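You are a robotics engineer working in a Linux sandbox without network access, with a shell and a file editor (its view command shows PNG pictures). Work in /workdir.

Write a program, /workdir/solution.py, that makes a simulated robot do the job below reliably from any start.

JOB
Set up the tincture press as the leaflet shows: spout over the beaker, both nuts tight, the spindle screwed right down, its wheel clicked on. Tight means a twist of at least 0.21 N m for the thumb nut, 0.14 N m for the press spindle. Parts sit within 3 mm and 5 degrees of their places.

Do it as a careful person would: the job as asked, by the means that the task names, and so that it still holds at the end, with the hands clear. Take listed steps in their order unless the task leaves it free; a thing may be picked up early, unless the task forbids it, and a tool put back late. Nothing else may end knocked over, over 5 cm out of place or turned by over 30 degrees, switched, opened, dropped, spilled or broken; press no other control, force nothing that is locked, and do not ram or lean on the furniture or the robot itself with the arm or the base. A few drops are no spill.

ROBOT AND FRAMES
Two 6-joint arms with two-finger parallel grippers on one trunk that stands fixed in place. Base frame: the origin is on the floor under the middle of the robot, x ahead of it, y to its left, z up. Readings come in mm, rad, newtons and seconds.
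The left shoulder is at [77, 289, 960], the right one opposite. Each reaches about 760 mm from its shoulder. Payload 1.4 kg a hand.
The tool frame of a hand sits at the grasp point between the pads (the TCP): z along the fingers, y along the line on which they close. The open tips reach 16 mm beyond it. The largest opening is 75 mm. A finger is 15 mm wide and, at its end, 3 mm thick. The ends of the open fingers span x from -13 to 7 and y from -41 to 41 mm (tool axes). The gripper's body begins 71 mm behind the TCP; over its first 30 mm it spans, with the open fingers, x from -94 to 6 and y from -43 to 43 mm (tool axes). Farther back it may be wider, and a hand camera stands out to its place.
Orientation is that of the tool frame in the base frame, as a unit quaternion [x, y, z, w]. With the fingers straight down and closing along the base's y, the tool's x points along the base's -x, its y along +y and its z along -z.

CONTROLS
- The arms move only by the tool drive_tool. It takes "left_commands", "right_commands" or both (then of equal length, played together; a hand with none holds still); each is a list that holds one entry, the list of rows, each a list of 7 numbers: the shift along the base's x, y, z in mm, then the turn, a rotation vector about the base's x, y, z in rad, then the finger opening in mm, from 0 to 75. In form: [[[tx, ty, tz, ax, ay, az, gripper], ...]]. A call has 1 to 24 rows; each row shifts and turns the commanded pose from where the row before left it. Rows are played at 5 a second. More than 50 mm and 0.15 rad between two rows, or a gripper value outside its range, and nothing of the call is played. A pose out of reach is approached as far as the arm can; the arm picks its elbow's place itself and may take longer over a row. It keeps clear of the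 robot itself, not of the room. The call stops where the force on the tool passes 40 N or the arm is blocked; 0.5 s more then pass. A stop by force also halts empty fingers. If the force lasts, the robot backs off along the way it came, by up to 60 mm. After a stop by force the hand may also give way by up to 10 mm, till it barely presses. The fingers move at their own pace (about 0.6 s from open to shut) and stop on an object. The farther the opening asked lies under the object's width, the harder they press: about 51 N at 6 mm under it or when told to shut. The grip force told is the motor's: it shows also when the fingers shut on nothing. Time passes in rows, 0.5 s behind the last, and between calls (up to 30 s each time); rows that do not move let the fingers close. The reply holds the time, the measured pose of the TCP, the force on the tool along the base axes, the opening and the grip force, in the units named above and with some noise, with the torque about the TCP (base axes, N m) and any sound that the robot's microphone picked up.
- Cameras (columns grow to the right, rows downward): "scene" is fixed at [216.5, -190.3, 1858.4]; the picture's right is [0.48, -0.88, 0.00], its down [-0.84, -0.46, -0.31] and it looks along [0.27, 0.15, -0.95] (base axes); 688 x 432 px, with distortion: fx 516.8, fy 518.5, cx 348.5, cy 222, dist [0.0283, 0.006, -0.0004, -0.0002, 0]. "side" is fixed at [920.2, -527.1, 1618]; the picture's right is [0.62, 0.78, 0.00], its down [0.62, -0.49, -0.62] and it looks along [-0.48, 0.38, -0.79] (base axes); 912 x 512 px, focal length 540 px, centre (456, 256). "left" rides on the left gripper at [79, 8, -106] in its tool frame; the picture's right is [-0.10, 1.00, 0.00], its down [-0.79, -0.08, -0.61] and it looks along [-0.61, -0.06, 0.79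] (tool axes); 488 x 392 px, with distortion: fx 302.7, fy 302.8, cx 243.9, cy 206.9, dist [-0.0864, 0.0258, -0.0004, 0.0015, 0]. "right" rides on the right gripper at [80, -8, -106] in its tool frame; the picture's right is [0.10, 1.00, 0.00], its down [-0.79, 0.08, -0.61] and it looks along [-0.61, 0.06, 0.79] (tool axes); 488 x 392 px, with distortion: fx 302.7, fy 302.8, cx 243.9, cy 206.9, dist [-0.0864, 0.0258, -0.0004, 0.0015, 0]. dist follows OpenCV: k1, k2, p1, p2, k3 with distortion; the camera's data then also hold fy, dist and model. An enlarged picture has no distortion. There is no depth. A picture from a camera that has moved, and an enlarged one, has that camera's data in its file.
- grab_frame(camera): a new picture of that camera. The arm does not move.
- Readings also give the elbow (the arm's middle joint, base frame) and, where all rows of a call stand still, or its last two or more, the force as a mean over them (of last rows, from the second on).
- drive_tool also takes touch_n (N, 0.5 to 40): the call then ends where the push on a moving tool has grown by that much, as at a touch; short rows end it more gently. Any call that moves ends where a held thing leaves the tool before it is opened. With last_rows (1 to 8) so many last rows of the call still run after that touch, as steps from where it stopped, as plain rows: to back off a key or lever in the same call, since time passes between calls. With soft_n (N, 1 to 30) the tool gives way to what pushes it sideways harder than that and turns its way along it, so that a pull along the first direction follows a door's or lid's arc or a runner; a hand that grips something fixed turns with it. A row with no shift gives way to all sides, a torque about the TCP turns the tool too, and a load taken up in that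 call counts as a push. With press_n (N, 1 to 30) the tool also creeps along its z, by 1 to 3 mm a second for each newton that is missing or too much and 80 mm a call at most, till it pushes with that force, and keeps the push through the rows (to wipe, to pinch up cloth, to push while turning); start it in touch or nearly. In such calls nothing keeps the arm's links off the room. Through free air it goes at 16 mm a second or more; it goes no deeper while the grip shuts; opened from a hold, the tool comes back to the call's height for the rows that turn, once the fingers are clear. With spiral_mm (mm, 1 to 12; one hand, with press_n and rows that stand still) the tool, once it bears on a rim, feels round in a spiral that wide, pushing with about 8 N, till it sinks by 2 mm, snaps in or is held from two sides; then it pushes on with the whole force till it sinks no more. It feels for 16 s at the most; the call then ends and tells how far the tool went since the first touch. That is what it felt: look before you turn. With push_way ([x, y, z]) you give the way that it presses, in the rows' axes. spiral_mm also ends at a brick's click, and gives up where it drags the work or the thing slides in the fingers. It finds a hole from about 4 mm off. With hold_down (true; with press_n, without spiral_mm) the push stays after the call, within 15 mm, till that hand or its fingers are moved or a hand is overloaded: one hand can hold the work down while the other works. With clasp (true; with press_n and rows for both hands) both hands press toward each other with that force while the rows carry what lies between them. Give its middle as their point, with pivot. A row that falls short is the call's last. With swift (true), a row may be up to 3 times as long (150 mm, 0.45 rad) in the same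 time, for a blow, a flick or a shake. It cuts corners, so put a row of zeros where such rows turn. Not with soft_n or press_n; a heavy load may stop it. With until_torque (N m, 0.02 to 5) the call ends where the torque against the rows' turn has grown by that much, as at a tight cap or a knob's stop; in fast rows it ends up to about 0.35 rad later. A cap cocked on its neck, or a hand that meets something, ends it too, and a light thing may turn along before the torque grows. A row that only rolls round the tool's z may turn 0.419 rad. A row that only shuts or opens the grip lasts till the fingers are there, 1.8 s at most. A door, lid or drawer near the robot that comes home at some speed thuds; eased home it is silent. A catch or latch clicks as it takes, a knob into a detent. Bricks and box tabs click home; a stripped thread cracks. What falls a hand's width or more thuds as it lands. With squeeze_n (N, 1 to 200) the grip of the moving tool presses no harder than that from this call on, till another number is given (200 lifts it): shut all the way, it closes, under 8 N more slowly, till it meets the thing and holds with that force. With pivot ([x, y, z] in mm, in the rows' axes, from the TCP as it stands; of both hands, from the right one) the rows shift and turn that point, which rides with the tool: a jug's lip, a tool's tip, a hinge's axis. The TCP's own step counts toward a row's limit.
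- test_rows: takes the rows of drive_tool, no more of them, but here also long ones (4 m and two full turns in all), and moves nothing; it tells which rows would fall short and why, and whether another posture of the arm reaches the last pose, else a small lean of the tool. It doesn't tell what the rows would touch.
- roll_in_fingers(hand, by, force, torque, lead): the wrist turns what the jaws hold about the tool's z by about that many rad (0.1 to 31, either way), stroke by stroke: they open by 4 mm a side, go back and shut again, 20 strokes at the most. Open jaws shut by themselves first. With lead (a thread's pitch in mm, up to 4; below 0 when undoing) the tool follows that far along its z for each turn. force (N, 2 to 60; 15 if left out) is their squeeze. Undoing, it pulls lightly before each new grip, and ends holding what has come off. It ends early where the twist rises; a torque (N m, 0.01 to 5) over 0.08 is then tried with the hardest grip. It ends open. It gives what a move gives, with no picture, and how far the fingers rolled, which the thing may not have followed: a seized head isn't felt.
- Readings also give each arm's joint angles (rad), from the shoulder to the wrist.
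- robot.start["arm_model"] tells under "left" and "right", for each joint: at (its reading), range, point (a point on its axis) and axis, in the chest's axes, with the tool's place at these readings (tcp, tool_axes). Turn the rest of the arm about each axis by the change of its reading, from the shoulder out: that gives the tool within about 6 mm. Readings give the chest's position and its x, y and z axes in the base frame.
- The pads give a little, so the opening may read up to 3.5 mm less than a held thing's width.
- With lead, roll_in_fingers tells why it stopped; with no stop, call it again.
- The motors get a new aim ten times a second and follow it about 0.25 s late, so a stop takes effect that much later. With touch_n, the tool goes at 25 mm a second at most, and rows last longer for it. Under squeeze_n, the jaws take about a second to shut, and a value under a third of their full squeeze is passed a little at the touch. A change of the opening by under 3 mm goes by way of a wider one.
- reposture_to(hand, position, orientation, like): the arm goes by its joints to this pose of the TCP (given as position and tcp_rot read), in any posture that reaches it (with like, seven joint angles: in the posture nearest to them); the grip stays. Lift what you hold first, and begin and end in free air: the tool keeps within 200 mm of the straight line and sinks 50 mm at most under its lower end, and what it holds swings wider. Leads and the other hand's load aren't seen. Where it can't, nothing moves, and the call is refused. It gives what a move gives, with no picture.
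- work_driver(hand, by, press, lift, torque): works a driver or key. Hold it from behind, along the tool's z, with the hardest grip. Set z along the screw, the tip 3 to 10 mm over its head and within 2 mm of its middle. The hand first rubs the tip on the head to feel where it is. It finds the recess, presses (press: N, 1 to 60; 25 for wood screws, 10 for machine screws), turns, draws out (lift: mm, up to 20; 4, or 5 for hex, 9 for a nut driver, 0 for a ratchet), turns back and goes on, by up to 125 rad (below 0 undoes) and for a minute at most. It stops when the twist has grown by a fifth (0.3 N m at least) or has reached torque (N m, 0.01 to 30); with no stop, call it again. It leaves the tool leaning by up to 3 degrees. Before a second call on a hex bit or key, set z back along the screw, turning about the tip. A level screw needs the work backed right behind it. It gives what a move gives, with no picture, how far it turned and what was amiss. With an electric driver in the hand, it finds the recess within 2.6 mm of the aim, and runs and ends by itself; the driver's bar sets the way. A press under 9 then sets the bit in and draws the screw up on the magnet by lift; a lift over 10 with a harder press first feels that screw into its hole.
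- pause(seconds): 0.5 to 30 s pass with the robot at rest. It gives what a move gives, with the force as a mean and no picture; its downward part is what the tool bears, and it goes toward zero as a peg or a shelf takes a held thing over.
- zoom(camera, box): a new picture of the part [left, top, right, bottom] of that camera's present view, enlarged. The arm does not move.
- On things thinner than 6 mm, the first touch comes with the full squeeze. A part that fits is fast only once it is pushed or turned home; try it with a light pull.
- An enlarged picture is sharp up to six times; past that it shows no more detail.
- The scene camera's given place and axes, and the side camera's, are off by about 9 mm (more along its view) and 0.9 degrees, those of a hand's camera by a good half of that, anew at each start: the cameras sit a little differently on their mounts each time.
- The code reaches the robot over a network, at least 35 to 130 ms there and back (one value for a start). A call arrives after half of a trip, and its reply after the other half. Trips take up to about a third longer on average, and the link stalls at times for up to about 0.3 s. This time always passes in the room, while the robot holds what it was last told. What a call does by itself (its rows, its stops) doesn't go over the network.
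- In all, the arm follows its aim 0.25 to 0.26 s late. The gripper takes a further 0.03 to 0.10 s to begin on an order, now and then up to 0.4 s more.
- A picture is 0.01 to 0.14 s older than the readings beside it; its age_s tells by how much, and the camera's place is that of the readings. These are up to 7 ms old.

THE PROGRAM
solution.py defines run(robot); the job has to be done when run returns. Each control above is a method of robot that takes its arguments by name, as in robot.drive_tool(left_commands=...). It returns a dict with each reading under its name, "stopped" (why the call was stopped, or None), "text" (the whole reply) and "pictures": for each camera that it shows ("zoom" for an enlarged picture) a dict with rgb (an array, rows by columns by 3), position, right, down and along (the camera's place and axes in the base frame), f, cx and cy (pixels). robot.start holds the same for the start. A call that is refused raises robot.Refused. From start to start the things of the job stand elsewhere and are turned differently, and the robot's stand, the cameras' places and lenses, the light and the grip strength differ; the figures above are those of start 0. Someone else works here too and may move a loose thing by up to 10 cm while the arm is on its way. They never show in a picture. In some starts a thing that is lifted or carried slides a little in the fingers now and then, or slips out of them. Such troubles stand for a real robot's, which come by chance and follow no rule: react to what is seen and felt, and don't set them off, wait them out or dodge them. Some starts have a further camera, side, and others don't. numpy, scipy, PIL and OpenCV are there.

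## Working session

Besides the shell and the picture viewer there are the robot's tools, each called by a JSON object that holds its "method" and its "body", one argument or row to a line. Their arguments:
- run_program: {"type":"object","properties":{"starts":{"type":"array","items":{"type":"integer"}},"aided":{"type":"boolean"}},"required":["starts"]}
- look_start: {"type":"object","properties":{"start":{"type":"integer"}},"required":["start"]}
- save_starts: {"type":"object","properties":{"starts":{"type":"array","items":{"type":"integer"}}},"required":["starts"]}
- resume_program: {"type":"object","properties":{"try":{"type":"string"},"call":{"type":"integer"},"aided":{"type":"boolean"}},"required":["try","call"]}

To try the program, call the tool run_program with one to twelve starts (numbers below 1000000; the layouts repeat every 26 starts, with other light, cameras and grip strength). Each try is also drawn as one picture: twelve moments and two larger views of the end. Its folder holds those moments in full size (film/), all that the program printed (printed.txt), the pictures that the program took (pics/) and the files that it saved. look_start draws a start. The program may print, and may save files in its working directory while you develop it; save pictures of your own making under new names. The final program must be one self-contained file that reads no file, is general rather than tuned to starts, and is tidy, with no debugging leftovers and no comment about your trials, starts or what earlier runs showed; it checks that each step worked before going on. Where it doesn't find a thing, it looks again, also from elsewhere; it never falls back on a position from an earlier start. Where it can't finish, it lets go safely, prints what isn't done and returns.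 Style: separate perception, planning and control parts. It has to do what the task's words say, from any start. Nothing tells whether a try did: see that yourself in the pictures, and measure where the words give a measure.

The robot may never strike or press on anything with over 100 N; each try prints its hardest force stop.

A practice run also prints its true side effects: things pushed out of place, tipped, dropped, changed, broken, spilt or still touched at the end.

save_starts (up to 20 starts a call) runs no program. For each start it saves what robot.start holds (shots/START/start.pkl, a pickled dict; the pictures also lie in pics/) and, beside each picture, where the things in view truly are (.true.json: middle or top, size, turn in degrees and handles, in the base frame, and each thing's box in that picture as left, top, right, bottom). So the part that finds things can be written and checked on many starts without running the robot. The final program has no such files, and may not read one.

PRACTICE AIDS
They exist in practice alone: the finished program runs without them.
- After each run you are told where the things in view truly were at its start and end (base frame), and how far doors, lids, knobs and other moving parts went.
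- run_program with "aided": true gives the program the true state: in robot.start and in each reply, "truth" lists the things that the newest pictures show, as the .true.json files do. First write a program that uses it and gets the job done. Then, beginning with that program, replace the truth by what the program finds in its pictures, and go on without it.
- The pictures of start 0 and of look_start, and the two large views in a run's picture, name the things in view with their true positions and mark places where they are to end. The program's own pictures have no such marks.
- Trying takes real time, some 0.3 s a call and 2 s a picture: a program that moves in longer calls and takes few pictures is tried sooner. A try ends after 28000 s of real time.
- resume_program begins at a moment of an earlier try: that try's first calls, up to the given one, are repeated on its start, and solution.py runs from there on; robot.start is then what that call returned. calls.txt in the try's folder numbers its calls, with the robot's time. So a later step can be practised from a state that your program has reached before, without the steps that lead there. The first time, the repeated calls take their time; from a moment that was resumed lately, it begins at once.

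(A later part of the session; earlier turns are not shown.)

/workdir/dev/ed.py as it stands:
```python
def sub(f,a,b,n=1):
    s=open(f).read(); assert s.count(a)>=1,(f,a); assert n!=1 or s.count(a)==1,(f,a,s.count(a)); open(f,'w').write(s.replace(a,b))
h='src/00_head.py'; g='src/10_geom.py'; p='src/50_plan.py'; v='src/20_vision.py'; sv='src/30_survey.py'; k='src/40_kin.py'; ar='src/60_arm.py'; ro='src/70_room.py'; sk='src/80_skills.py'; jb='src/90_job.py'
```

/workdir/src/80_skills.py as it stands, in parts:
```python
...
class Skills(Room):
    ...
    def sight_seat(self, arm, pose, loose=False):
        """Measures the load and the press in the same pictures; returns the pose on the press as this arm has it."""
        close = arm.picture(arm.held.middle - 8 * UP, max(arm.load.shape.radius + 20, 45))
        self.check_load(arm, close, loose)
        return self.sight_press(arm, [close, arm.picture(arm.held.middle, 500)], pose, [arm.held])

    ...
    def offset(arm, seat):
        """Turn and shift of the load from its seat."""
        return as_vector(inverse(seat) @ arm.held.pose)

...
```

```bash
cd /workdir && cat src/80_skills.py
```

```text
# ======================================================================================
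# Control: the skills
# ======================================================================================

SQUEEZE = {'beaker': 25, 'strainer': 18, 'pan': 45, 'basket': 25, 'pouch': 20, 'ram': 30, 'sleeve': 30, 'bar': 50,
           'nut': 45, 'spindle': 45, 'wheel': 60}
SHARP_EDGED = 'beaker', 'basket', 'ram', 'sleeve', 'bar'
RUNNING_SQUEEZE, FULL_SQUEEZE, WRIST_FRICTION = 12, 200, 0.09


def sits(step, off, held=False):
    """Whether a part with this turn and shift from its seat is in it; one that is still held is judged harder."""
    tilt, yaw = norm(off[:2]), 0.0 if SHAPES[step.kind].symmetric else abs(off[2])
    play = 6.0 if step.kind in ('pouch', 'sleeve') else 4.5 if step.kind == 'strainer' and held else 3.2
    play = 2.6 if step.kind in ('strainer', 'basket') and not held else play
    rise = 3.0 if step.torque else np.clip(0.4 * step.entry, 2.0 if held else 2.8, 5.0)
    slant = 0.16 if step.kind in ('pouch', 'sleeve') else 0.07 if held else 0.085
    return tilt < slant and yaw < 0.055 and norm(off[3:5]) < play and off[5] < rise


class Skills(Room):
    """Taking, putting, screwing and dragging, each guided by the hand's camera."""

    # ---- taking

    def inspect(self, arm, part):
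        """Measures a loose part from close by; one that is not there is forgotten."""
        picture = arm.picture(part.middle, part.shape.radius + 30)
        if self.perched(part):
            thing = locate_placed(picture, part, self.press)[1]
        else:
            thing = locate(picture, part, self.others(part), 24)[1]
        score = conviction(picture, thing, neighbours(part, self.others(part)))
        if score < 0.45 and upright(part):
            propped = locate_propped(picture, part, self.others(part), 24)
            score, thing = propped if propped[0] > score + 0.15 else (score, thing)
        D.p('inspect', part.kind, score, 'shift', thing.middle - part.middle, 'at', thing.middle, 'lean', np.degrees(lean(thing.pose)), D.true(thing), D.pic(part.kind, picture, [thing], self.others(part))) #DBG
        if score < (0.33 if part.kind in SHARP_EDGED else 0.19):
            self.forget(part)
            raise Setback(f'the {part.kind} is not where it was')
        part.pose = thing.pose

    def take(self, side, part, pick):
        arm, things, perched = self.use(side), self.obstacles(part), self.perched(part)
        arm.tried = pick.grip
        D.p('take', part.kind, side, 'cost', pick.cost, 'tilt', np.degrees(np.arctan2(pick.grip.tools[0, 2, 0], -pick.grip.tools[0, 2, 2])), 'open', pick.opening, 'back', pick.back) #DBG
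        for _ in range(3):
            self.travel(arm, arm.joints(shift(*pick.back) @ part.pose @ pick.tool), pick.opening)
            self.inspect(arm, part)
            pick = best_pick(arm.model, part, pick.grip, things, arm.tool)
            if pick is None:
                raise Setback(f'the {part.kind} cannot be taken as planned')
            tool = part.pose @ pick.tool
            if norm(arm.error(shift(*pick.back) @ tool, (0, 0, 0)) * [100, 100, 100, 1, 1, 1]) < 25:
                break
        arm.opening = pick.opening
        arm.follow(arm.joints(np.array([shift(*pick.back * share) @ tool for share in (0.9, 0.6, 0.3, 0)])), 14.0)
        pose, score = locate_held(self.close_up(arm, part), part, arm.tool, self.press[1:])
        D.p('between', score, as_vector(inverse(part.pose) @ pose) * MM) #DBG
        if score < 0.2:
            raise Setback(f'the {part.kind} is not between the fingers')
        part.pose = pose
        arm.settle(pose @ pick.tool, (0, 0, 10), np.array([20, 20, 20, 0.8, 0.8, 0.8]), 1.0)
        held = inverse(arm.tool) @ pose
        arm.set_fingers(0, squeeze_n=SQUEEZE[part.kind])
        D.p('width', arm.width, pick.grip.width) #DBG
        if abs(arm.width + 1 - pick.grip.width) > 5:
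            arm.set_fingers(pick.opening)
            arm.back_off()
            if not perched:
                self.forget(part)
            raise Setback(f'the fingers missed the {part.kind}')
        self.things.remove(part)
        arm.load, arm.grip = Thing(part.kind, shift(y=-place(held @ pick.tool)[1]) @ held), pick.grip
        if perched and self.holds_fast(arm):
            self.placed = self.let_go(arm, arm.held.pose)
            raise Setback(f'the {part.kind} is stuck on the press')
        arm.move(shift(*pick.back * 0.7) @ arm.tool)
        self.check_load(arm, self.close_up(arm, arm.held), loose=pick.grip.cost > 6)
        return arm

    @staticmethod
    def close_up(arm, part):
        return arm.picture(part.middle, max(part.shape.radius + 12, 42))

    def check_load(self, arm, picture, loose=False):
        """Measures how the held part lies in the fingers."""
        pose, score = locate_held(picture, arm.held, arm.tool, self.press[1:], loose)
        if score < 0.3 and not loose:
            return self.check_load(arm, picture, loose=True)
        D.p('load', score, as_vector(shift(z=-8) @ inverse(arm.tool) @ pose @ inverse(arm.load.pose) @ shift(z=8)) * MM, 'w', arm.width, D.pic('load', picture, [Thing(arm.load.kind, pose)], self.press[1:])) #DBG
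        if arm.width < arm.grip.width - 8 or (score < 0.2 and arm.grip.width < 8):
            kind, arm.load = arm.load.kind, None
            raise Setback(f'the {kind} is no longer held')
        arm.load.pose = inverse(arm.tool) @ pose

    # ---- putting

    def let_go(self, arm, pose):
        """Opens the fingers as far as they have room; returns the part, which now has this pose."""
        part, arm.load = Thing(arm.load.kind, pose), None
        self.things.append(part)
        arm.relax()
        arm.set_fingers(arm.grip.width + RELEASE_SPARE)
        if arm.width < arm.opening - 4:
            D.p('HEMMED', arm.width, arm.opening) #DBG
            arm.set_fingers(arm.width - 1)
        return part

    def set_down(self, arm, pose):
        """Puts the load on the table."""
        kind, hold = arm.load.kind, inverse(arm.load.pose)
        cost, pose = best_put(arm.model, kind, hold, arm.grip.width, pose, 18, self.obstacles(), False)
        if cost == np.inf:
            raise Setback(f'the {kind} cannot be put down as it is held')
        self.come_down_to(arm, shift(z=18) @ pose @ hold)
        self.check_load(arm, self.close_up(arm, arm.held))
        arm.move(shift(z=-3) @ pose @ inverse(arm.load.pose), 6.0)
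        D.p('down', arm.held.middle, as_vector(inverse(pose) @ arm.held.pose) * MM) #DBG
        if norm(place(arm.held.pose) - place(pose)) > 10:
            arm.back_off()
            raise Setback(f'the {kind} does not get down to the table')
        self.let_go(arm, rest(arm.held, self.things, tipping=False))
        arm.back_off()

    def transfer(self, part, way):
        D.p('transfer', part.kind, 'to', place(way.end), 'lean', np.degrees(lean(way.end))) #DBG
        part.pose = way.start
        arm = self.take(way.side, part, way.pick)
        self.set_down(arm, way.end)
        arm.tried = None

    def clear_away(self, part, allowed):
        """Moves a part to one of the allowed spots."""
        takers = cheapest_first((grip.cost + tilt_cost(grip.tools[0]), side, grip)
                                for side in self.arms for grip in grips(part.kind))
        things = self.obstacles(part)
        way = plan_regrasp(self.models, part, takers, things, allowed) or plan_righting(self.models, part, things)
        if not way:
            raise Setback(f'the {part.kind} cannot be moved out of the way')
        self.transfer(part, way)

    # ---- fitting

    def sight_press(self, arm, pictures, pose, hiders):
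        """Where a pose on the press lies for this arm, going by its pictures (the last one a wide one)."""
        found = []
        for reach in (12, 5, 0, 25):
            move = slide_search(pictures[-1], self.press, reach, hiders, level=False)[0]
            more, score = fit(pictures, moved(self.press, move), pose, [0.008] * 3 + [2.5] * 3, hiders)
            found.append((score, more @ move))
            if score > 0.5:
                break
        score, move = best_of(found)
        D.p('press', score, len(found), 'drift', as_vector(inverse(pose) @ move @ pose) * MM, [D.pic('press', p, moved(self.press, move) + hiders) for p in pictures]) #DBG
        if score < 0.28:
            raise Setback('the press is not as expected')
        return move @ pose

    def sight_seat(self, arm, pose, loose=False):
        """Measures the load and the press in the same pictures; returns the pose on the press as this arm has it."""
        close = arm.picture(arm.held.middle - 8 * UP, max(arm.load.shape.radius + 20, 45))
        self.check_load(arm, close, loose)
        return self.sight_press(arm, [close, arm.picture(arm.held.middle, 500)], pose, [arm.held])

    def sight_placed(self, arm, pose):
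        """Measures the placed part; returns its turn and shift from a pose, and that pose as this arm has it."""
        part = self.placed
        close = arm.picture(part.middle, max(part.shape.radius + 20, 45))
        seat = self.sight_press(arm, [close, arm.picture(part.middle, 500)], pose, [part])
        drift = seat @ inverse(pose)
        score, thing = locate_placed(close, Thing(part.kind, drift @ part.pose), moved(self.press, drift))
        D.p('placed', score, as_vector(inverse(seat) @ thing.pose) * MM, D.true(thing), D.pic('placed', close, [thing], moved(self.press, drift))) #DBG
        if score < 0.25:
            self.things.remove(part)
            self.placed = None
            raise Setback(f'the {part.kind} is not on the press')
        part.pose = inverse(drift) @ thing.pose
        return as_vector(inverse(seat) @ thing.pose), seat

    @staticmethod
    def offset(arm, seat):
        """Turn and shift of the load from its seat."""
        return as_vector(inverse(seat) @ arm.held.pose)

    def enter(self, arm, step, seat, aside):
        """Lines the load up just over where it engages, aside mm off along the view; lowers it if that worked."""
        foot, view = place(arm.load.pose), (arm.tool @ arm.model.mount)[:3, 2] * [1, 1, 0]
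        goal = shift(*(step.entry * UP + aside * view / (norm(view) + 0.05))) @ seat @ inverse(arm.load.pose)
        q = arm.joints(goal)
        high = abs(place(goal, foot)[2] - SHOULDER_HEIGHT) < 110
        hover = arm.model.tool(q - arm.shoulder_step(q, foot, 4)) if high else shift(z=4) @ goal
        arm.move(hover, 6.0)
        arm.settle(hover, foot, np.array([25, 25, 80 if step.kind in ('bar', 'pan') else 5, 1, 1, 0.4]), 0.65)
        D.p('hover', self.offset(arm, seat) * MM) #DBG
        if norm(arm.error(hover, foot) * [40, 40, 15, 1, 1, 0.6]) > 4.5:
            return False
        if high:
            arm.sink(foot, self.offset(arm, seat)[5] - step.entry + 6)
        else:
            arm.move(shift(z=-6) @ goal, 6.0)
        D.p('entered', self.offset(arm, seat) * MM) #DBG
        return True

    def lower(self, arm, seat, height, wiggles):
        """Brings the load down to a height over its seat, wiggling it where it catches; tells whether it got there."""
        for attempt in range(wiggles + 1):
            arm.move(shift(z=height or -3) @ seat @ inverse(arm.load.pose), 7.0)
            reached = self.offset(arm, seat)[5]
            D.p('lowered', self.offset(arm, seat) * MM, arm.force) #DBG
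            if reached < height + 2.2:
                return True
            if attempt < wiggles:
                goal = shift(z=max(reached - 7, height - 4)) @ seat @ inverse(arm.load.pose)
                arm.wiggle(goal, place(seat), 2.0 + attempt, 0.015 * (not arm.load.shape.symmetric))
                D.p('wiggled', self.offset(arm, seat) * MM) #DBG
        return False

    def tries_to_enter(self, arm, step, pose):
        """Brings the load to the mouth of its seat again and again; each time gives the seat as this arm has it."""
        for attempt, aside in enumerate((0, 0, 0.9, -0.9, 1.8, -1.8)):
            seat = self.sight_seat(arm, pose, loose=attempt > 0)
            if self.enter(arm, step, seat, aside):
                yield seat
            arm.move(shift(z=step.entry + HOVER - self.offset(arm, seat)[5]) @ arm.tool, 8.0)
        raise Setback(f'the {step.kind} does not go in')

    def insert(self, arm, step, pose):
        """Puts the load into its seat."""
        for attempt, seat in enumerate(self.tries_to_enter(arm, step, pose)):
            if step.kind in ('sleeve', 'bar') and self.offset(arm, seat)[5] > step.entry - 2.5:
                self.feel_in(arm, seat)
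            if (self.offset(arm, seat)[5] < step.entry - 2
                    or attempt and self.lower(arm, seat, max(step.entry - 7, 0), 1)):
                self.lower(arm, seat, step.release, 3)
            seat = self.sight_seat(arm, pose, loose=step.kind != 'pouch')
            D.p('inserted', self.offset(arm, seat) * MM) #DBG
            if sits(step, self.offset(arm, shift(z=step.release) @ seat), held=True):
                return self.centre(arm, step, pose, seat)

    def centre(self, arm, step, pose, seat):
        """Eases a load that has play in its seat to the middle of that, just off its floor."""
        twist = 0 if arm.load.shape.symmetric else 35
        for attempt in range(3 * (step.kind not in ('sleeve', 'bar'))):
            if norm(self.offset(arm, seat) * [0, 0, twist, 1, 1, 0]) < 0.9 + 0.3 * attempt:
                return
            goal = shift(z=step.release + 1.2) @ seat @ inverse(arm.load.pose)
            arm.settle(goal, place(arm.load.pose), np.array([20, 20, 9 + twist, 1, 1, 0.6]), 0.55)
            seat = self.sight_seat(arm, pose)
            D.p('centred', self.offset(arm, seat) * MM) #DBG

    def feel_in(self, arm, seat):
        """Feels round for the mouth of the seat, if the load is near enough to find it."""
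        if norm(self.offset(arm, seat)[3:5]) < 4:
            arm.press(6, spiral_mm=4)
            D.p('felt', self.offset(arm, seat) * MM, D.true(arm.held)) #DBG

    @staticmethod
    def holds_fast(arm):
        """Whether the load stays where it is under a light pull; if it gives a little, the pull is made longer."""
        start = arm.tool
        for lift, give in ((10, 2), (16, 5)):
            way = arm.line(shift(z=lift) @ start)
            if place(arm.model.tool(way[-1]))[2] < place(start)[2] + 7:
                break
            with suppress(Blocked):
                arm.follow(way, 6.0)
            rise = place(arm.tool)[2] - place(start)[2]
            D.p('pull', rise, arm.force) #DBG
            if rise < give:
                arm.move(start, 6.0)
                return True
            if rise > 5:
                break
        return False

    # ---- screwing

    @staticmethod
    def turn(arm, start, hold, angle, lead, torque):
        """Turns a part clockwise from a pose, sinking by lead for each rad; tells whether it stayed under a torque."""
        angles = np.linspace(0, angle, 1 + int(np.ceil(angle / 0.143)))[1:]
        tools = start @ shift(z=-lead * angles) @ spin('z', -angles) @ hold
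        free = arm.run(arm.joints(tools), until_torque=torque)
        D.p('stroke', free, as_vector(inverse(tools[-1]) @ arm.tool) * MM, arm.force, 'Mz %.2f' % arm.moment[2], 'lag6 %.1f' % ((arm.aim - arm.read)[5] * 1e3), arm.width) #DBG
        return free

    def start_thread(self, arm, step, pose, stroke):
        """Sets the load on its thread and gives it a first turn; returns its height over its seat."""
        for seat in self.tries_to_enter(arm, step, pose):
            if norm(self.offset(arm, seat)[3:5]) > 1.2:
                self.feel_in(arm, seat)
            off = self.offset(arm, self.sight_seat(arm, pose, loose=True))
            D.p('on thread', off * MM) #DBG
            if sits(step, off - [0, 0, 0, 0, 0, step.entry - 2], held=True):
                hold = inverse(arm.load.pose)
                with suppress(Blocked):
                    self.turn(arm, shift(z=off[5] - 3) @ seat, hold, stroke, step.pitch / (2 * np.pi), 0.25)
                if self.holds_fast(arm):
                    return off[5] - step.pitch * stroke / (2 * np.pi)
                arm.move(shift(z=8) @ arm.tool)
                self.travel(arm, arm.joints(shift(z=step.entry + HOVER) @ pose @ hold))

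    @staticmethod
    def tighten(arm, axis, torque):
        """Turns on in small steps till the twist is well over a torque; returns the twist that was reached."""
        start, twists = arm.tool, [0.0]
        for angle in np.arange(1, 25) * 0.025:
            arm.run(arm.joints(np.array([turned_about(axis, -angle * UP) @ start] * 3)))
            twists.append(arm.moment[2] - WRIST_FRICTION)
            if min(twists[-2:]) > 1.4 * torque or twists[-1] > 2.3 * torque:
                break
        D.p('tighten', np.array(twists[1:]) * 100, 'turned %.0f' % (-as_vector(arm.tool @ inverse(start))[2] * 1e3), arm.force, 'lag6 %.1f' % ((arm.aim - arm.read)[5] * 1e3)) #DBG
        arm.relax()
        return np.mean(twists[-2:])

    def screw_down(self, arm, step, grip, pose, stroke):
        """Runs the placed part down in strokes with a light grip till it is snug, then tightens it with a hard one."""
        part, hold, lead = self.placed, grip.tools[0], step.pitch / (2 * np.pi)
        off, seat = self.sight_placed(arm, pose)
        height, snug, twist = off[5], False, 0.0
        arm.move(shift(z=height) @ seat @ hold, 12.0)
        for _ in range(int(1.3 * step.entry / (lead * stroke)) + 8):
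            guess = Thing(part.kind, shift(z=height) @ seat)
            picture = self.close_up(arm, guess)
            score, thing = locate_placed(picture, guess, self.press[1:], 5)
            off = as_vector(inverse(seat) @ thing.pose)
            D.p('  seen', score, off * MM, 'height', height, D.true(thing), D.pic('screw', picture, [thing], self.press[1:])) #DBG
            if score < 0.2:
                raise Setback(f'the {part.kind} is not on its thread')
            seat, height = seat @ shift(*off[3:5] / 3), (height + off[5]) / 2
            part.pose = shift(z=height) @ pose
            arm.settle(shift(z=height) @ seat @ hold, (0, 0, 10), np.array([15, 15, 2, 0.7, 0.7, 0.7]), 1.2, 2)
            arm.set_fingers(0, squeeze_n=FULL_SQUEEZE if snug else RUNNING_SQUEEZE)
            if abs(arm.width + 1 - grip.width) > 5:
                raise Setback(f'the fingers missed the {part.kind}')
            if snug:
                twist = self.tighten(arm, place(seat), step.torque)
                snug = twist > step.torque / 2
            else:
                snug = not self.turn(arm, shift(z=height - 0.5) @ seat, hold, stroke, lead, 0.15)
            arm.set_fingers(grip.width + 16)
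            if twist > 1.4 * step.torque:
                return
            turned = (0.5 - heading(inverse(seat) @ arm.tool @ inverse(hold))) % (2 * np.pi) - 0.5
            height -= lead * turned
            back = np.linspace(turned, 0, 1 + int(np.ceil(abs(turned) / 0.4)))
            arm.run(arm.joints(shift(z=height) @ seat @ spin('z', -np.r_[back, 0]) @ hold), swift=True)
        raise Setback(f'the {part.kind} does not get tight')

    def click_on(self, arm, step, pose):
        """Pushes the wheel onto the spindle till it is heard to snap in, or holds under a pull."""
        arm.sounds.clear()
        for seat in self.tries_to_enter(arm, step, pose):
            if self.offset(arm, seat)[5] > step.entry - 3.5:
                self.feel_in(arm, seat)
            else:
                self.lower(arm, seat, 0, 0)
            for force in (10, 18):
                if self.offset(arm, seat)[5] < step.entry - 4 and not arm.heard('snap'):
                    arm.press(force)
            D.p('wheel', arm.sounds, self.offset(arm, seat) * MM, D.true(arm.held)) #DBG
            if arm.heard('snap') or (self.offset(arm, seat)[5] < 3 and self.holds_fast(arm)):
                return

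    # ---- dragging

    def drag(self, pull):
        """Takes the base by a post and pulls it over the table."""
        arm = self.use(pull.side)
        D.p('drag', pull.side, pull.way, 'from', place(self.base.pose), np.degrees(heading(self.base.pose)), 'to', place(pull.end), np.degrees(heading(pull.end))) #DBG
        self.travel(arm, arm.joints(shift(*pull.back) @ pull.tool), POST_OPENING)
        tool = self.sight_press(arm, [arm.picture(place(pull.tool), 500)], pull.tool, [])
        arm.move(tool, 12.0)
        arm.set_fingers(0, squeeze_n=40)
        D.p('post width', arm.width) #DBG
        try:
            if abs(arm.width - 17) > 5:
                raise Setback('the fingers missed the post')
            goal, lead = shift(*pull.way) @ tool, 20 * pull.way / norm(pull.way) + 7 * UP
            for _ in range(4):
                arm.move(shift(*lead) @ goal, 8.0)
                D.p('dragged', place(arm.tool) - place(goal), arm.force, lead) #DBG
                short = (place(goal) - place(arm.tool)) * [1, 1, 0]
                if short @ pull.way < 12 * norm(pull.way):
                    break
                lead += short * min(0.8, 30 / norm(short)) + np.clip(arm.force[2] + 6, -4, 8) * UP
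        except Blocked:
            pass
        finally:
            arm.relax()
            self.shift_press(trail(self.base.pose, pull.post, (place(arm.tool) - place(tool)) * [1, 1, 0])[-1]
                             @ inverse(self.base.pose))
            arm.set_fingers(POST_OPENING)
            self.leave_post(arm, pull.back)

    def leave_post(self, arm, back):
        """Draws the open hand back from a post or, where there is no room for that, up over its top."""
        for way in (back, 135 * UP):
            if stance_costs(arm.model, arm.tool[None], self.obstacles(self.base), POST_OPENING, way, False)[0] < np.inf:
                with suppress(Setback):
                    return arm.move(shift(*way) @ arm.tool)
```

```bash
cd /workdir && python3 - <<'E'
exec(open('/workdir/dev/ed.py').read())
sub(sk,"""            seat = self.sight_seat(arm, pose, loose=step.kind != 'pouch')
""","""            guided = step.kind == 'pouch' or step.kind == 'sleeve' and self.offset(arm, seat)[5] < step.entry / 2
            seat = self.sight_seat(arm, pose, loose=not guided)
""")
E
grep -n "Step(" src/*.py; python3 dev/lint.py; cat src/90_job.py
```

```text
src/50_plan.py:306:STEPS = [Step('beaker in its ring', 'beaker', (0, RING_Y, BEAKER_SEAT), 3.5),
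src/50_plan.py:307:         Step('strainer on the beaker', 'strainer', (0, RING_Y, 41.5), 14.2),
src/50_plan.py:308:         Step('pan on the pedestal', 'pan', (0, POST_Y, PAN_SEAT), 5),
src/50_plan.py:309:         Step('basket in the pan', 'basket', (0, POST_Y, 80), 7.2),
src/50_plan.py:310:         Step('pouch in the basket', 'pouch', (0, POST_Y, 80), 56, release=35),
src/50_plan.py:311:         Step('ram on the pouch', 'ram', (0, POST_Y, 124), 12),
src/50_plan.py:312:         Step('first sleeve on its post', 'sleeve', (POST_X, POST_Y, SHOULDER), POST_TOP - SHOULDER),
src/50_plan.py:313:         Step('second sleeve on its post', 'sleeve', (-POST_X, POST_Y, SHOULDER), POST_TOP - SHOULDER),
src/50_plan.py:314:         Step('bar on the posts', 'bar', (0, POST_Y, BAR_SEAT), POST_TOP - BAR_SEAT),
src/50_plan.py:315:         Step('first nut tight', 'nut', (POST_X, POST_Y, BAR_SEAT + BAR_TOP), 11.4, torque=0.21, pitch=1.5),
src/50_plan.py:316:         Step('second nut tight', 'nut', (-POST_X, POST_Y, BAR_SEAT + BAR_TOP), 11.4, torque=0.21, pitch=1.5),
src/50_plan.py:317:         Step('spindle screwed down', 'spindle', (0, POST_Y, 158), 24.8, torque=0.14, pitch=4.0),
src/50_plan.py:318:         Step('wheel clicked on', 'wheel', (0, POST_Y, 214.8), 10.2)]
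unused MM
# ======================================================================================
# Control: the job
# ======================================================================================

class Job(Skills):
    """Goes through the leaflet's steps; after a setback it puts things in order, looks round and tries again."""

    def __init__(self, robot):
        super().__init__(robot)
        self.done, self.failed_pulls, self.seat_in_doubt, self.jogs_left = [], [], False, 2

    def work(self):
        self.survey()
        self.calibrate_arms()
        if self.missing():
            self.search()
        D.save(self, 'surveyed') #DBG
        with suppress(Setback):
            self.persist(None, self.bring_base_near)
        D.save(self, 'base') #DBG
        for step in STEPS:
            self.persist(step, partial(self.do, step))
            self.done.append(step)
            self.seat_in_doubt = False
            for arm in self.arms.values():
                arm.tried = None
            D.step_done(self, step) #DBG

    def persist(self, step, action):
        for attempts_left in range(11, -1, -1):
            try:
                return action()
            except Setback as setback:
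                D.p('SETBACK', setback) #DBG
                if not attempts_left or (self.vain_searches > 3 and step and step.kind in self.missing()):
                    raise
                print(f'Trying again: {setback}.')
                for arm in self.arms.values():
                    arm.model.failed.append(arm.tried)
                    arm.tried = None
                with suppress(Setback):
                    self.recover(step)

    def recover(self, step):
        """Empties the hands and looks round; a part that was taken and is not found may have fallen into its seat."""
        self.free_hands()
        self.search()
        if step and step.kind in self.missing() and self.placed is None and self.seat_in_doubt:
            self.placed = Thing(step.kind, shift(z=step.entry * bool(step.torque)) @ self.seat(step))
            self.things.append(self.placed)
            self.seat_in_doubt = not any(part.kind == step.kind for part in self.loose)

    def free_hands(self):
        for arm in self.arms.values():
            for attempt in range(4):
                if arm.load:
                    with suppress(Setback):
                        self.put_aside(arm, 3 * attempt)
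            if arm.load:
                self.let_go(arm, arm.held.pose)
            if arm.opening < 5:
                arm.set_fingers(arm.width + 16)
            if arm_clearance(arm.model, arm.q, self.obstacles(), arm.opening) < 15:
                arm.back_off()

    def put_aside(self, arm, skipped):
        """Lifts the load clear of the press and sets it down, skipping so many places; one that holds fast is left."""
        foot = place(inverse(self.base.pose) @ arm.held.pose)
        if (abs(foot[:2]) < (88, 69)).all() and foot[2] < STEPS[-1].seat[2, 3] + 2 * HOVER:
            if self.holds_fast(arm):
                self.placed = self.let_go(arm, arm.held.pose)
                return
            mouth = max(step.seat[2, 3] + step.entry for step in STEPS if step.kind == arm.load.kind)
            if foot[2] < mouth:
                arm.move(shift(z=mouth + HOVER - place(inverse(self.base.pose) @ arm.held.pose)[2]) @ arm.tool, 8.0)
        self.check_load(arm, self.close_up(arm, arm.held), loose=True)
        part, things = arm.held, self.obstacles()
        for angle, (_, spot) in itertools.product(np.radians(RESTS[part.kind]), itertools.islice(
                handy_places(self.models, [arm.side], part, things), skipped, 40)):
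            poses = spot @ resting_poses(part.kind, angle, yaws(12)) if angle else [spot]
            for pose in poses:
                if best_put(arm.model, part.kind, inverse(arm.load.pose), arm.grip.width, pose, 20, things)[0] < np.inf:
                    return self.set_down(arm, pose)

    def bring_base_near(self):
        """Drags the base to where the arms can work on it at ease."""
        for _ in range(12):
            before = awkwardness(self.models, self.base.pose)
            if before < 1.0 + 0.5 * len(self.failed_pulls):
                return
            pull = plan_pull(self.models, self.base, self.obstacles(), self.loose, self.failed_pulls)
            if pull is None:
                return
            for part in pull.blockers:
                self.clear_away(part, partial(clear_of_plate, pull.poses, part.shape.spread + 45))
            if not pull.blockers:
                self.drag(pull)
                self.search(press_moved=True)
                if awkwardness(self.models, self.base.pose) > 0.85 * before:
                    self.failed_pulls.append(pull)

    def seat(self, step):
        return self.base.pose @ step.seat

    def part_for(self, step):
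        if not any(part.kind == step.kind for part in self.loose):
            raise Setback(f'the {step.kind} is not in sight')
        return min((part for part in self.loose if part.kind == step.kind),
                   key=lambda part: norm(part.middle - place(self.seat(step))) + 500 * (not upright(part)))

    def fetch(self, step):
        """Takes a part in a grip that can do the step, first setting it down elsewhere or making room if need be."""
        for _ in range(6):
            part = self.part_for(step)
            things = self.obstacles(part)
            finishers = finishing_grips(self.models, step, self.seat(step), things)
            direct = cheapest_pick(self.models, part, finishers, things)
            if direct:
                return self.take(direct[1], part, direct[2])
            way = plan_regrasp(self.models, part, finishers, things) or plan_righting(self.models, part, things)
            if way:
                self.transfer(part, way)
            else:
                self.make_room(part.middle if finishers else place(self.seat(step)), part)
        raise Setback(f'there is no way to take the {step.kind}')

    def make_room(self, point, part):
        """Moves away the loose part nearest to a point where the hand has no room."""
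        near = [other for other in self.loose if other is not part and norm((other.middle - point)[:2]) < 150]
        if not near:
            self.forget(part)
            raise Setback(f'the {part.kind} is out of reach')
        self.clear_away(min(near, key=lambda other: norm(other.middle - point)),
                        lambda spots: norm((spots - point)[:, :2], axis=1) > 170)

    def put_on(self, step):
        """Fetches a part and lets it go in its seat, or started on its thread."""
        arm = self.fetch(step)
        hold, self.seat_in_doubt = inverse(arm.load.pose), True
        cost, pose, stroke = put_at(arm.model, step, self.seat(step), hold, arm.grip.width, self.obstacles(), False)
        D.p('bring', cost, stroke) #DBG
        if cost == np.inf:
            raise Setback(f'the {step.kind} cannot be put on as it is held')
        self.come_down_to(arm, shift(z=step.entry + HOVER) @ pose @ hold)
        height = 0.0
        if step.torque:
            height = self.start_thread(arm, step, pose, stroke)
        elif step.kind == 'wheel':
            self.click_on(arm, step, pose)
        else:
            self.insert(arm, step, pose)
        self.placed = self.let_go(arm, shift(z=height) @ pose)
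        arm.back_off()
        return arm, pose

    def return_to(self, step, part):
        """Brings an open hand over a part on the press: (arm, grip, pose of the seated part, stroke's angle)."""
        things = self.obstacles(part, self.placed)
        finishers = finishing_grips(self.models, step, self.seat(step), things)
        if not finishers:
            raise Setback(f'the {step.kind} cannot be reached on the press')
        _, side, grip = finishers[0]
        arm = self.use(side)
        arm.tried = grip
        _, pose, stroke = put_at(arm.model, step, self.seat(step), grip.tools[0], grip.width, things)
        height = place(part.pose)[2] - place(pose)[2]
        tool = shift(z=max(height + 24, step.entry)) @ pose @ grip.tools[0]
        self.travel(arm, arm.joints(tool), grip.width + 16)
        return arm, grip, pose, stroke

    def jog_basket(self, way):
        """Shifts the seated basket within its play and back to the middle; returns the arm that did it."""
        step, basket = self.done[-1], self.press[-1]
        arm, grip, pose, _ = self.return_to(step, basket)
        tool = self.sight_press(arm, [arm.picture(basket.middle, 500)], pose, []) @ grip.tools[0]
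        arm.move(tool, 12.0)
        arm.settle(tool, (0, 0, 10), np.array([20, 20, 20, 0.8, 0.8, 0.8]), 1.0)
        arm.set_fingers(0, squeeze_n=SQUEEZE[basket.kind])
        arm.load, arm.grip = Thing(basket.kind, inverse(grip.tools[0])), grip
        self.press.remove(basket)
        try:
            for goal in (shift(*way) @ pose, pose):
                self.centre(arm, step, goal, self.sight_seat(arm, goal))
        finally:
            self.press.append(basket)
            arm.load = None
            arm.relax()
            arm.set_fingers(grip.width + RELEASE_SPARE)
        arm.back_off()
        return arm

    def centre_pouch(self, arm, pose):
        """A pouch that has landed near the basket's wall is pushed toward the middle with that wall."""
        while self.jogs_left:
            off, seat = self.sight_placed(arm, pose)
            view = place(inverse(seat) @ arm.tool @ arm.model.mount) - self.placed.shape.middle
            astray = (off[3:] - view * (off[5] - 1) / view[2]) * [1, 1, 0]
            D.p('astray', pose[:3, :3] @ astray, D.true(self.placed), D.true(self.press[-1]), D.true(self.press[-2])) #DBG
            if norm(astray) < 1.5:
                return
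            self.jogs_left -= 1
            arm = self.jog_basket(pose[:3, :3] @ astray * -2.5 / norm(astray))

    def do(self, step):
        fresh = self.placed is None
        if fresh:
            arm, pose = self.put_on(step)
        if step.torque or not fresh:
            arm, grip, pose, stroke = self.return_to(step, self.placed)
        if step.torque:
            self.screw_down(arm, step, grip, pose, stroke)
            arm.back_off()
        if not sits(step, self.sight_placed(arm, pose)[0]):
            if not (fresh or step.torque or step.kind == 'wheel'):
                self.placed = None
            raise Setback(f'the {step.kind} does not sit right')
        if step.kind == 'pouch':
            self.centre_pouch(arm, pose)
        self.placed.pose = pose
        self.press.append(self.placed)
        self.placed = None

    def finish(self):
        """Leaves the hands empty and clear, and tells what is not done."""
        with suppress(Setback):
            self.free_hands()
        for arm in self.arms.values():
            with suppress(Setback):
                self.swing(arm)
        undone = [step.name for step in STEPS if step not in self.done]
        print('Not done: ' + ', '.join(undone) if undone else 'The press is set up.')


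def run(robot):
    job = Job(robot)
    try:
        job.work()
    except Setback as setback:
        print(f'Giving up: {setback}.')
    finally:
        job.finish()
```

```bash
cd /workdir && rm -rf /tmp/src_ctx14a && cp -r src /tmp/src_ctx14a && cat dev/build.py && python3 dev/build.py --final && python3 -m py_compile solution.py && wc -l solution.py && grep -n "D\.\|DBG\|MM\b\|open(\|pickle\|truth" solution.py | head; sed -n 1,60p solution.py; grep -n "Refused" solution.py; grep -n "#" solution.py | grep -v "# ==\|# ----" | head -40
```

```text
import sys,glob,re
final='--final' in sys.argv
src=''.join(open(f).read() for f in sorted(glob.glob('/workdir/src/*.py')))
if final:
    src=''.join(l for l in src.splitlines(True) if '#DBG' not in l).rstrip('\n')+'\n'
else:
    src+='\n'+open('/workdir/dev/dbg.py').read()
    for a in sys.argv[1:]: src+='\n'+(open(a).read() if a.endswith('.py') else a+'\n')
open('/workdir/solution.py','w').write(src); compile(src,'solution.py','exec'); print(len(src.splitlines()),'lines')
3008 lines
3008 solution.py
1187:    start = [np.linalg.pinv(FITTED.T) @ (model.error - USUAL_ERROR) for model in models.values()]
"""Sets up the tincture press with two arms.

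Geometry    rigid motions and the shapes of the parts and of the hand
Perception  finds the parts and measures their poses by fitting their outlines to pictures
Planning    arm model, clearance, choice of grasps, paths and the place for the base
Control     arm motions, the single skills and the job

Lengths are in mm, angles in rad; a pose is a 4 x 4 matrix in the base frame.
"""
import heapq
import itertools
from collections import Counter
from contextlib import suppress
from functools import cache, cached_property, partial

import cv2
import numpy as np
from scipy.optimize import least_squares
from scipy.spatial.transform import Rotation


class Setback(Exception):
    """A step did not work out; it may be tried again."""


class Blocked(Setback):
    """An arm was stopped by what it met."""


# ======================================================================================
# Geometry
# ======================================================================================

TABLE = 740.0
BOARD_TOP = TABLE + 8.0
UP = np.array([0.0, 0.0, 1.0])
norm, inverse = np.linalg.norm, np.linalg.inv


def shift(x=0.0, y=0.0, z=0.0):
    """Translation; the arguments may be arrays."""
    x, y, z = np.broadcast_arrays(x, y, z)
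    pose = np.zeros(x.shape + (4, 4)) + np.eye(4)
    pose[..., 0, 3], pose[..., 1, 3], pose[..., 2, 3] = x, y, z
    return pose


def spin(axis, angle):
    """Rotation about 'x', 'y' or 'z'; the angle may be an array."""
    i, j = {'x': (1, 2), 'y': (2, 0), 'z': (0, 1)}[axis]
    pose = np.zeros(np.shape(angle) + (4, 4)) + np.eye(4)
    pose[..., i, i] = pose[..., j, j] = np.cos(angle)
    pose[..., j, i] = np.sin(angle)
    pose[..., i, j] = -np.sin(angle)
    return pose


def yaws(count, whole=2 * np.pi):
    return spin('z', np.arange(count) * whole / count)

1820:        except self.robot.Refused as refusal:
31:# Geometry
322:# The leans, in degrees, in which a part can rest on a level face.
448:# Perception: pictures and outline fitting
795:# Perception: finding things in a view of the whole table
911:# Each part's colour as it differs from that of the boards, and how far it varies.
999:# Planning: the arm's model and its calibration
1006:# What is calibrated: the joints' offsets, their sag for each N m and their play, the seat of the hand
1007:# and that of the arm (each a turn and a shift), and the lengths of three links.
1015:# Balls (x, y, z, radius) in tool axes that the robot keeps away from its own body.
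1192:# Planning: clearance, paths, grasps
1359:# For round parts: width, upper end of the zone to be held, and depth of the pads' middle below that.
1403:# With its elbow bent less than this, the arm is stiff and clumsy.
1511:# What is asked of a screwing stroke, the best first: the elbow's bend, room in hand, and the least angle.
1690:# Planning: a better place for the base
1693:# Points of the base, and how far from a shoulder they may be for the hand to work there at ease.
1798:# Control: the arms and the cameras
2089:# Control: getting about and looking round
2396:# Control: the skills
2775:# Control: the job
```

```bash
cd /workdir && cp solution.py /tmp/solution_043.py && df -h /workdir | tail -1 && free -m
```

```text
/dev/vda        252G  4.9G   77G   6% /
               total        used        free      shared  buff/cache   available
Mem:            3984         318        3704          13         172        3666
Swap:              0           0           0
```

{"method": "run_program", "body": {
  "starts": [158,145,146,147,148,149]
}}

```text
start 158: the program ran to its end; ended at 1581 s after 980 calls; force stops 0; side effects: none; picture: runs/043_start158/film.png
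truly, at the start (base frame, mm): press base middle [484.0, -89.0, 834.0], turned -85.0 degrees; porcelain beaker middle [405.0, 234.0, 769.0], turned -112.0 degrees; little strainer middle [294.0, 144.0, 755.0], turned -79.0 degrees; drip pan middle [561.0, 331.0, 759.0], turned 13.0 degrees; punched basket middle [469.0, 134.0, 776.0], turned 175.0 degrees; herb pouch middle [640.0, 201.0, 767.0], turned -143.0 degrees; wooden ram middle [308.0, -7.0, 757.0], turned -161.0 degrees; spacer sleeve middle [384.0, -216.0, 769.0], turned 140.0 degrees; spacer sleeve middle [604.0, -198.0, 769.0], turned -104.0 degrees; cross bar middle [519.0, -474.0, 758.0], turned 107.0 degrees; thumb nut middle [478.0, -329.0, 756.0], turned 72.0 degrees; thumb nut middle [424.0, -421.0, 756.0], turned 95.0 degrees; press spindle middle [622.0, -543.0, 773.0], turned 0.0 degrees; hand wheel middle [360.0, -512.0, 760.0], turned 176.0 degrees; basket parts board middle [466.0, 233.0, 752.0], turned -89.0 degrees; screw parts board middle [465.0, -395.0, 756.0], turned -90.0 degrees
truly, at the end (base frame, mm): press base middle [382.0, -84.0, 834.0], turned -65.0 degrees; porcelain beaker middle [347.0, -101.0, 775.0], turned 77.0 degrees; little strainer middle [347.0, -101.0, 793.0], turned 129.0 degrees; drip pan middle [400.0, -77.0, 822.0], turned -64.0 degrees; punched basket middle [410.0, -72.0, 848.0], turned 128.0 degrees; herb pouch middle [410.0, -71.0, 842.0], turned 169.0 degrees; wooden ram middle [411.0, -73.0, 881.0], turned 103.0 degrees; spacer sleeve middle [438.0, -132.0, 873.0], turned 164.0 degrees; spacer sleeve middle [384.0, -11.0, 873.0], turned -75.0 degrees; cross bar middle [411.0, -71.0, 912.0], turned -66.0 degrees; thumb nut middle [438.0, -131.0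, 926.0], turned 170.0 degrees; thumb nut middle [383.0, -12.0, 926.0], turned -173.0 degrees; press spindle middle [411.0, -71.0, 932.0], turned 135.0 degrees; hand wheel middle [411.0, -71.0, 967.0], turned -91.0 degrees
Trying again: the basket has slipped out of the fingers.
Trying again: the pouch is not where it was.
Trying again: the fingers missed the nut.
The press is set up.

start 145: the program ran to its end; ended at 1351 s after 867 calls; force stops 0; side effects: none; picture: runs/043_start145/film.png
truly, at the start (base frame, mm): press base middle [389.0, -52.0, 834.0], turned 18.0 degrees; porcelain beaker middle [315.0, 132.0, 761.0], turned -176.0 degrees; little strainer middle [576.0, 471.0, 751.0], turned -84.0 degrees; drip pan middle [441.0, 290.0, 759.0], turned -165.0 degrees; punched basket middle [549.0, 284.0, 776.0], turned -136.0 degrees; herb pouch middle [421.0, 141.0, 762.0], turned 8.0 degrees; wooden ram middle [293.0, 235.0, 762.0], turned 146.0 degrees; spacer sleeve middle [580.0, -102.0, 769.0], turned -67.0 degrees; spacer sleeve middle [617.0, -231.0, 777.0], turned 85.0 degrees; cross bar middle [574.0, 77.0, 750.0], turned 82.0 degrees; thumb nut middle [314.0, -207.0, 756.0], turned 57.0 degrees; thumb nut middle [295.0, -316.0, 749.0], turned 119.0 degrees; press spindle middle [597.0, -331.0, 781.0], turned -37.0 degrees; hand wheel middle [319.0, -389.0, 760.0], turned 126.0 degrees; basket parts board middle [465.0, 315.0, 752.0], turned -90.0 degrees; screw parts board middle [465.0, -295.0, 756.0], turned -90.0 degrees
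truly, at the end (base frame, mm): press base middle [389.0, -52.0, 834.0], turned 17.0 degrees; porcelain beaker middle [401.0, -89.0, 775.0], turned -45.0 degrees; little strainer middle [401.0, -91.0, 793.0], turned 159.0 degrees; drip pan middle [382.0, -34.0, 822.0], turned 18.0 degrees; punched basket middle [379.0, -23.0, 848.0], turned -124.0 degrees; herb pouch middle [379.0, -22.0, 842.0], turned -108.0 degrees; wooden ram middle [379.0, -23.0, 881.0], turned 62.0 degrees; spacer sleeve middle [442.0, -3.0, 873.0], turned -69.0 degrees; spacer sleeve middle [316.0, -42.0, 873.0], turned 133.0 degrees; cross bar middle [379.0, -22.0, 912.0], turned -163.0 degrees; thumb nut middle [442.0, -3.0, 926.0], turned 109.0 degrees; thumb nut middle [317.0, -43.0, 926.0], turned -123.0 degrees; press spindle middle [379.0, -22.0, 932.0], turned 49.0 degrees; hand wheel middle [379.0, -22.0, 967.0], turned 146.0 degrees
Trying again: the beaker has slipped out of the fingers.
Trying again: the basket is not where it was.
Trying again: the bar has slipped out of the fingers.
The press is set up.

start 146: the program ran to its end; ended at 1470 s after 897 calls; force stops 0; side effects: none; picture: runs/043_start146/film.png
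truly, at the start (base frame, mm): press base middle [461.0, -23.0, 834.0], turned -53.0 degrees; porcelain beaker middle [232.0, 296.0, 761.0], turned 159.0 degrees; little strainer middle [328.0, 424.0, 759.0], turned -138.0 degrees; drip pan middle [548.0, 418.0, 759.0], turned -120.0 degrees; punched basket middle [559.0, 181.0, 773.0], turned 27.0 degrees; herb pouch middle [261.0, 63.0, 762.0], turned 117.0 degrees; wooden ram middle [598.0, 305.0, 761.0], turned -76.0 degrees; spacer sleeve middle [272.0, -67.0, 769.0], turned 175.0 degrees; spacer sleeve middle [283.0, -151.0, 769.0], turned -154.0 degrees; cross bar middle [458.0, -353.0, 758.0], turned 100.0 degrees; thumb nut middle [372.0, -215.0, 756.0], turned -24.0 degrees; thumb nut middle [272.0, -260.0, 756.0], turned -58.0 degrees; press spindle middle [555.0, -392.0, 781.0], turned 27.0 degrees; hand wheel middle [375.0, -352.0, 760.0], turned -92.0 degrees; screw parts board middle [407.0, -303.0, 756.0], turned -88.0 degrees; basket parts board middle [415.0, 315.0, 752.0], turned -90.0 degrees
truly, at the end (base frame, mm): press base middle [354.0, 47.0, 834.0], turned -70.0 degrees; porcelain beaker middle [318.0, 33.0, 775.0], turned 29.0 degrees; little strainer middle [318.0, 33.0, 793.0], turned 119.0 degrees; drip pan middle [373.0, 53.0, 822.0], turned -69.0 degrees; punched basket middle [383.0, 56.0, 848.0], turned -13.0 degrees; herb pouch middle [384.0, 56.0, 842.0], turned -163.0 degrees; wooden ram middle [384.0, 56.0, 881.0], turned -115.0 degrees; spacer sleeve middle [406.0, -5.0, 873.0], turned 136.0 degrees; spacer sleeve middle [360.0, 120.0, 873.0], turned -103.0 degrees; cross bar middle [383.0, 58.0, 912.0], turned -70.0 degrees; thumb nut middle [406.0, -4.0, 926.0],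 turned 54.0 degrees; thumb nut middle [360.0, 119.0, 926.0], turned 56.0 degrees; press spindle middle [383.0, 58.0, 932.0], turned 168.0 degrees; hand wheel middle [383.0, 58.0, 967.0], turned -148.0 degrees
The press is set up.

start 147: the program ran to its end; ended at 1298 s after 851 calls; force stops 0; side effects: none; picture: runs/043_start147/film.png
truly, at the start (base frame, mm): press base middle [353.0, 46.0, 834.0], turned -94.0 degrees; porcelain beaker middle [255.0, 450.0, 769.0], turned -76.0 degrees; little strainer middle [410.0, 226.0, 751.0], turned -115.0 degrees; drip pan middle [516.0, 505.0, 759.0], turned 168.0 degrees; punched basket middle [584.0, 360.0, 774.0], turned 99.0 degrees; herb pouch middle [491.0, 150.0, 762.0], turned -79.0 degrees; wooden ram middle [308.0, 194.0, 757.0], turned -66.0 degrees; spacer sleeve middle [520.0, -252.0, 777.0], turned 170.0 degrees; spacer sleeve middle [608.0, -352.0, 769.0], turned -75.0 degrees; cross bar middle [446.0, -210.0, 758.0], turned 77.0 degrees; thumb nut middle [265.0, -126.0, 756.0], turned 6.0 degrees; thumb nut middle [278.0, -184.0, 756.0], turned 132.0 degrees; press spindle middle [386.0, -248.0, 781.0], turned 89.0 degrees; hand wheel middle [262.0, -314.0, 760.0], turned 95.0 degrees; screw parts board middle [415.0, -245.0, 756.0], turned -90.0 degrees; basket parts board middle [412.0, 377.0, 752.0], turned -88.0 degrees
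truly, at the end (base frame, mm): press base middle [353.0, 46.0, 834.0], turned -93.0 degrees; porcelain beaker middle [314.0, 48.0, 775.0], turned 85.0 degrees; little strainer middle [314.0, 48.0, 793.0], turned 165.0 degrees; drip pan middle [371.0, 45.0, 822.0], turned -94.0 degrees; punched basket middle [382.0, 44.0, 848.0], turned 1.0 degrees; herb pouch middle [384.0, 45.0, 842.0], turned 67.0 degrees; wooden ram middle [383.0, 43.0, 881.0], turned -179.0 degrees; spacer sleeve middle [380.0, -22.0, 873.0], turned -134.0 degrees; spacer sleeve middle [388.0, 111.0, 873.0], turned -17.0 degrees; cross bar middle [384.0, 45.0, 912.0], turned 86.0 degrees; thumb nut middle [380.0, -21.0, 926.0], turned -18.0 degrees; thumb nut middle [388.0, 110.0, 926.0], turned -155.0 degrees; hand wheel middle [384.0, 45.0, 967.0], turned -92.0 degrees
Trying again: the nut is not between the fingers.
The press is set up.

start 148: the program ran to its end; ended at 1592 s after 1002 calls; force stops 0; side effects: none; picture: runs/043_start148/film.png
truly, at the start (base frame, mm): press base middle [443.0, 97.0, 834.0], turned -7.0 degrees; porcelain beaker middle [210.0, 139.0, 761.0], turned -58.0 degrees; little strainer middle [209.0, 240.0, 751.0], turned 178.0 degrees; drip pan middle [345.0, 455.0, 759.0], turned -116.0 degrees; punched basket middle [321.0, -34.0, 768.0], turned -166.0 degrees; herb pouch middle [182.0, 339.0, 762.0], turned -143.0 degrees; wooden ram middle [228.0, 451.0, 765.0], turned -4.0 degrees; spacer sleeve middle [616.0, -276.0, 769.0], turned -155.0 degrees; spacer sleeve middle [293.0, -234.0, 777.0], turned -155.0 degrees; cross bar middle [436.0, -219.0, 758.0], turned 85.0 degrees; thumb nut middle [247.0, -44.0, 748.0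], turned 169.0 degrees; thumb nut middle [196.0, -222.0, 752.0], turned -136.0 degrees; press spindle middle [490.0, -252.0, 781.0], turned 27.0 degrees; hand wheel middle [262.0, -321.0, 760.0], turned -25.0 degrees; basket parts board middle [383.0, 374.0, 752.0], turned -90.0 degrees; screw parts board middle [365.0, -245.0, 756.0], turned -90.0 degrees
truly, at the end (base frame, mm): press base middle [393.0, 101.0, 834.0], turned -9.0 degrees; porcelain beaker middle [387.0, 63.0, 775.0], turned -97.0 degrees; little strainer middle [386.0, 63.0, 793.0], turned 19.0 degrees; drip pan middle [396.0, 121.0, 822.0], turned -10.0 degrees; punched basket middle [397.0, 132.0, 848.0], turned -137.0 degrees; herb pouch middle [397.0, 132.0, 842.0], turned -62.0 degrees; wooden ram middle [398.0, 132.0, 881.0], turned -152.0 degrees; spacer sleeve middle [333.0, 143.0, 873.0], turned -102.0 degrees; spacer sleeve middle [463.0, 121.0, 873.0], turned -118.0 degrees; cross bar middle [398.0, 132.0, 912.0], turned 170.0 degrees; thumb nut middle [463.0, 121.0, 926.0], turned -91.0 degrees; thumb nut middle [333.0, 143.0, 926.0], turned -26.0 degrees; press spindle middle [398.0, 132.0, 932.0], turned 105.0 degrees; hand wheel middle [398.0, 132.0, 967.0], turned -112.0 degrees
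Trying again: the nut cannot be taken as planned.
Trying again: the nut cannot be taken as planned.
Trying again: the nut cannot be taken as planned.
Trying again: the nut cannot be put down as it is held.
The press is set up.

start 149: the program ran to its end; ended at 1666 s after 1002 calls; force stops 0; side effects: none; picture: runs/043_start149/film.png
truly, at the start (base frame, mm): press base middle [511.0, 48.0, 834.0], turned -78.0 degrees; porcelain beaker middle [363.0, 224.0, 765.0], turned 81.0 degrees; little strainer middle [376.0, -15.0, 751.0], turned 83.0 degrees; drip pan middle [621.0, 389.0, 759.0], turned 127.0 degrees; punched basket middle [521.0, 212.0, 772.0], turned 28.0 degrees; herb pouch middle [328.0, 423.0, 770.0], turned 44.0 degrees; wooden ram middle [475.0, 536.0, 757.0], turned -111.0 degrees; spacer sleeve middle [682.0, -218.0, 769.0], turned -32.0 degrees; spacer sleeve middle [280.0, -29.0, 769.0], turned 73.0 degrees; cross bar middle [391.0, -86.0, 750.0], turned 3.0 degrees; thumb nut middle [344.0, -172.0, 756.0], turned -178.0 degrees; thumb nut middle [460.0, -201.0, 756.0], turned -30.0 degrees; press spindle middle [511.0, -272.0, 781.0], turned 92.0 degrees; hand wheel middle [289.0, -238.0, 756.0], turned -4.0 degrees; basket parts board middle [465.0, 365.0, 752.0], turned -90.0 degrees; screw parts board middle [464.0, -251.0, 756.0], turned -89.0 degrees
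truly, at the end (base frame, mm): press base middle [365.0, 91.0, 834.0], turned -98.0 degrees; porcelain beaker middle [326.0, 97.0, 775.0], turned 124.0 degrees; little strainer middle [326.0, 96.0, 793.0], turned 135.0 degrees; drip pan middle [383.0, 87.0, 822.0], turned -98.0 degrees; punched basket middle [395.0, 86.0, 848.0], turned -21.0 degrees; herb pouch middle [397.0, 88.0, 842.0], turned 68.0 degrees; wooden ram middle [396.0, 86.0, 881.0], turned -179.0 degrees; spacer sleeve middle [405.0, 151.0, 873.0], turned 44.0 degrees; spacer sleeve middle [387.0, 21.0, 873.0], turned 112.0 degrees; cross bar middle [396.0, 86.0, 912.0], turned -98.0 degrees; thumb nut middle [386.0, 21.0, 926.0], turned -98.0 degrees; thumb nut middle [405.0, 152.0, 926.0], turned 44.0 degrees; press spindle middle [396.0, 86.0, 932.0], turned 63.0 degrees; hand wheel middle [396.0, 86.0, 967.0], turned -73.0 degrees
Trying again: the strainer has slipped out of the fingers.
Trying again: the basket has slipped out of the fingers.
The press is set up.
```

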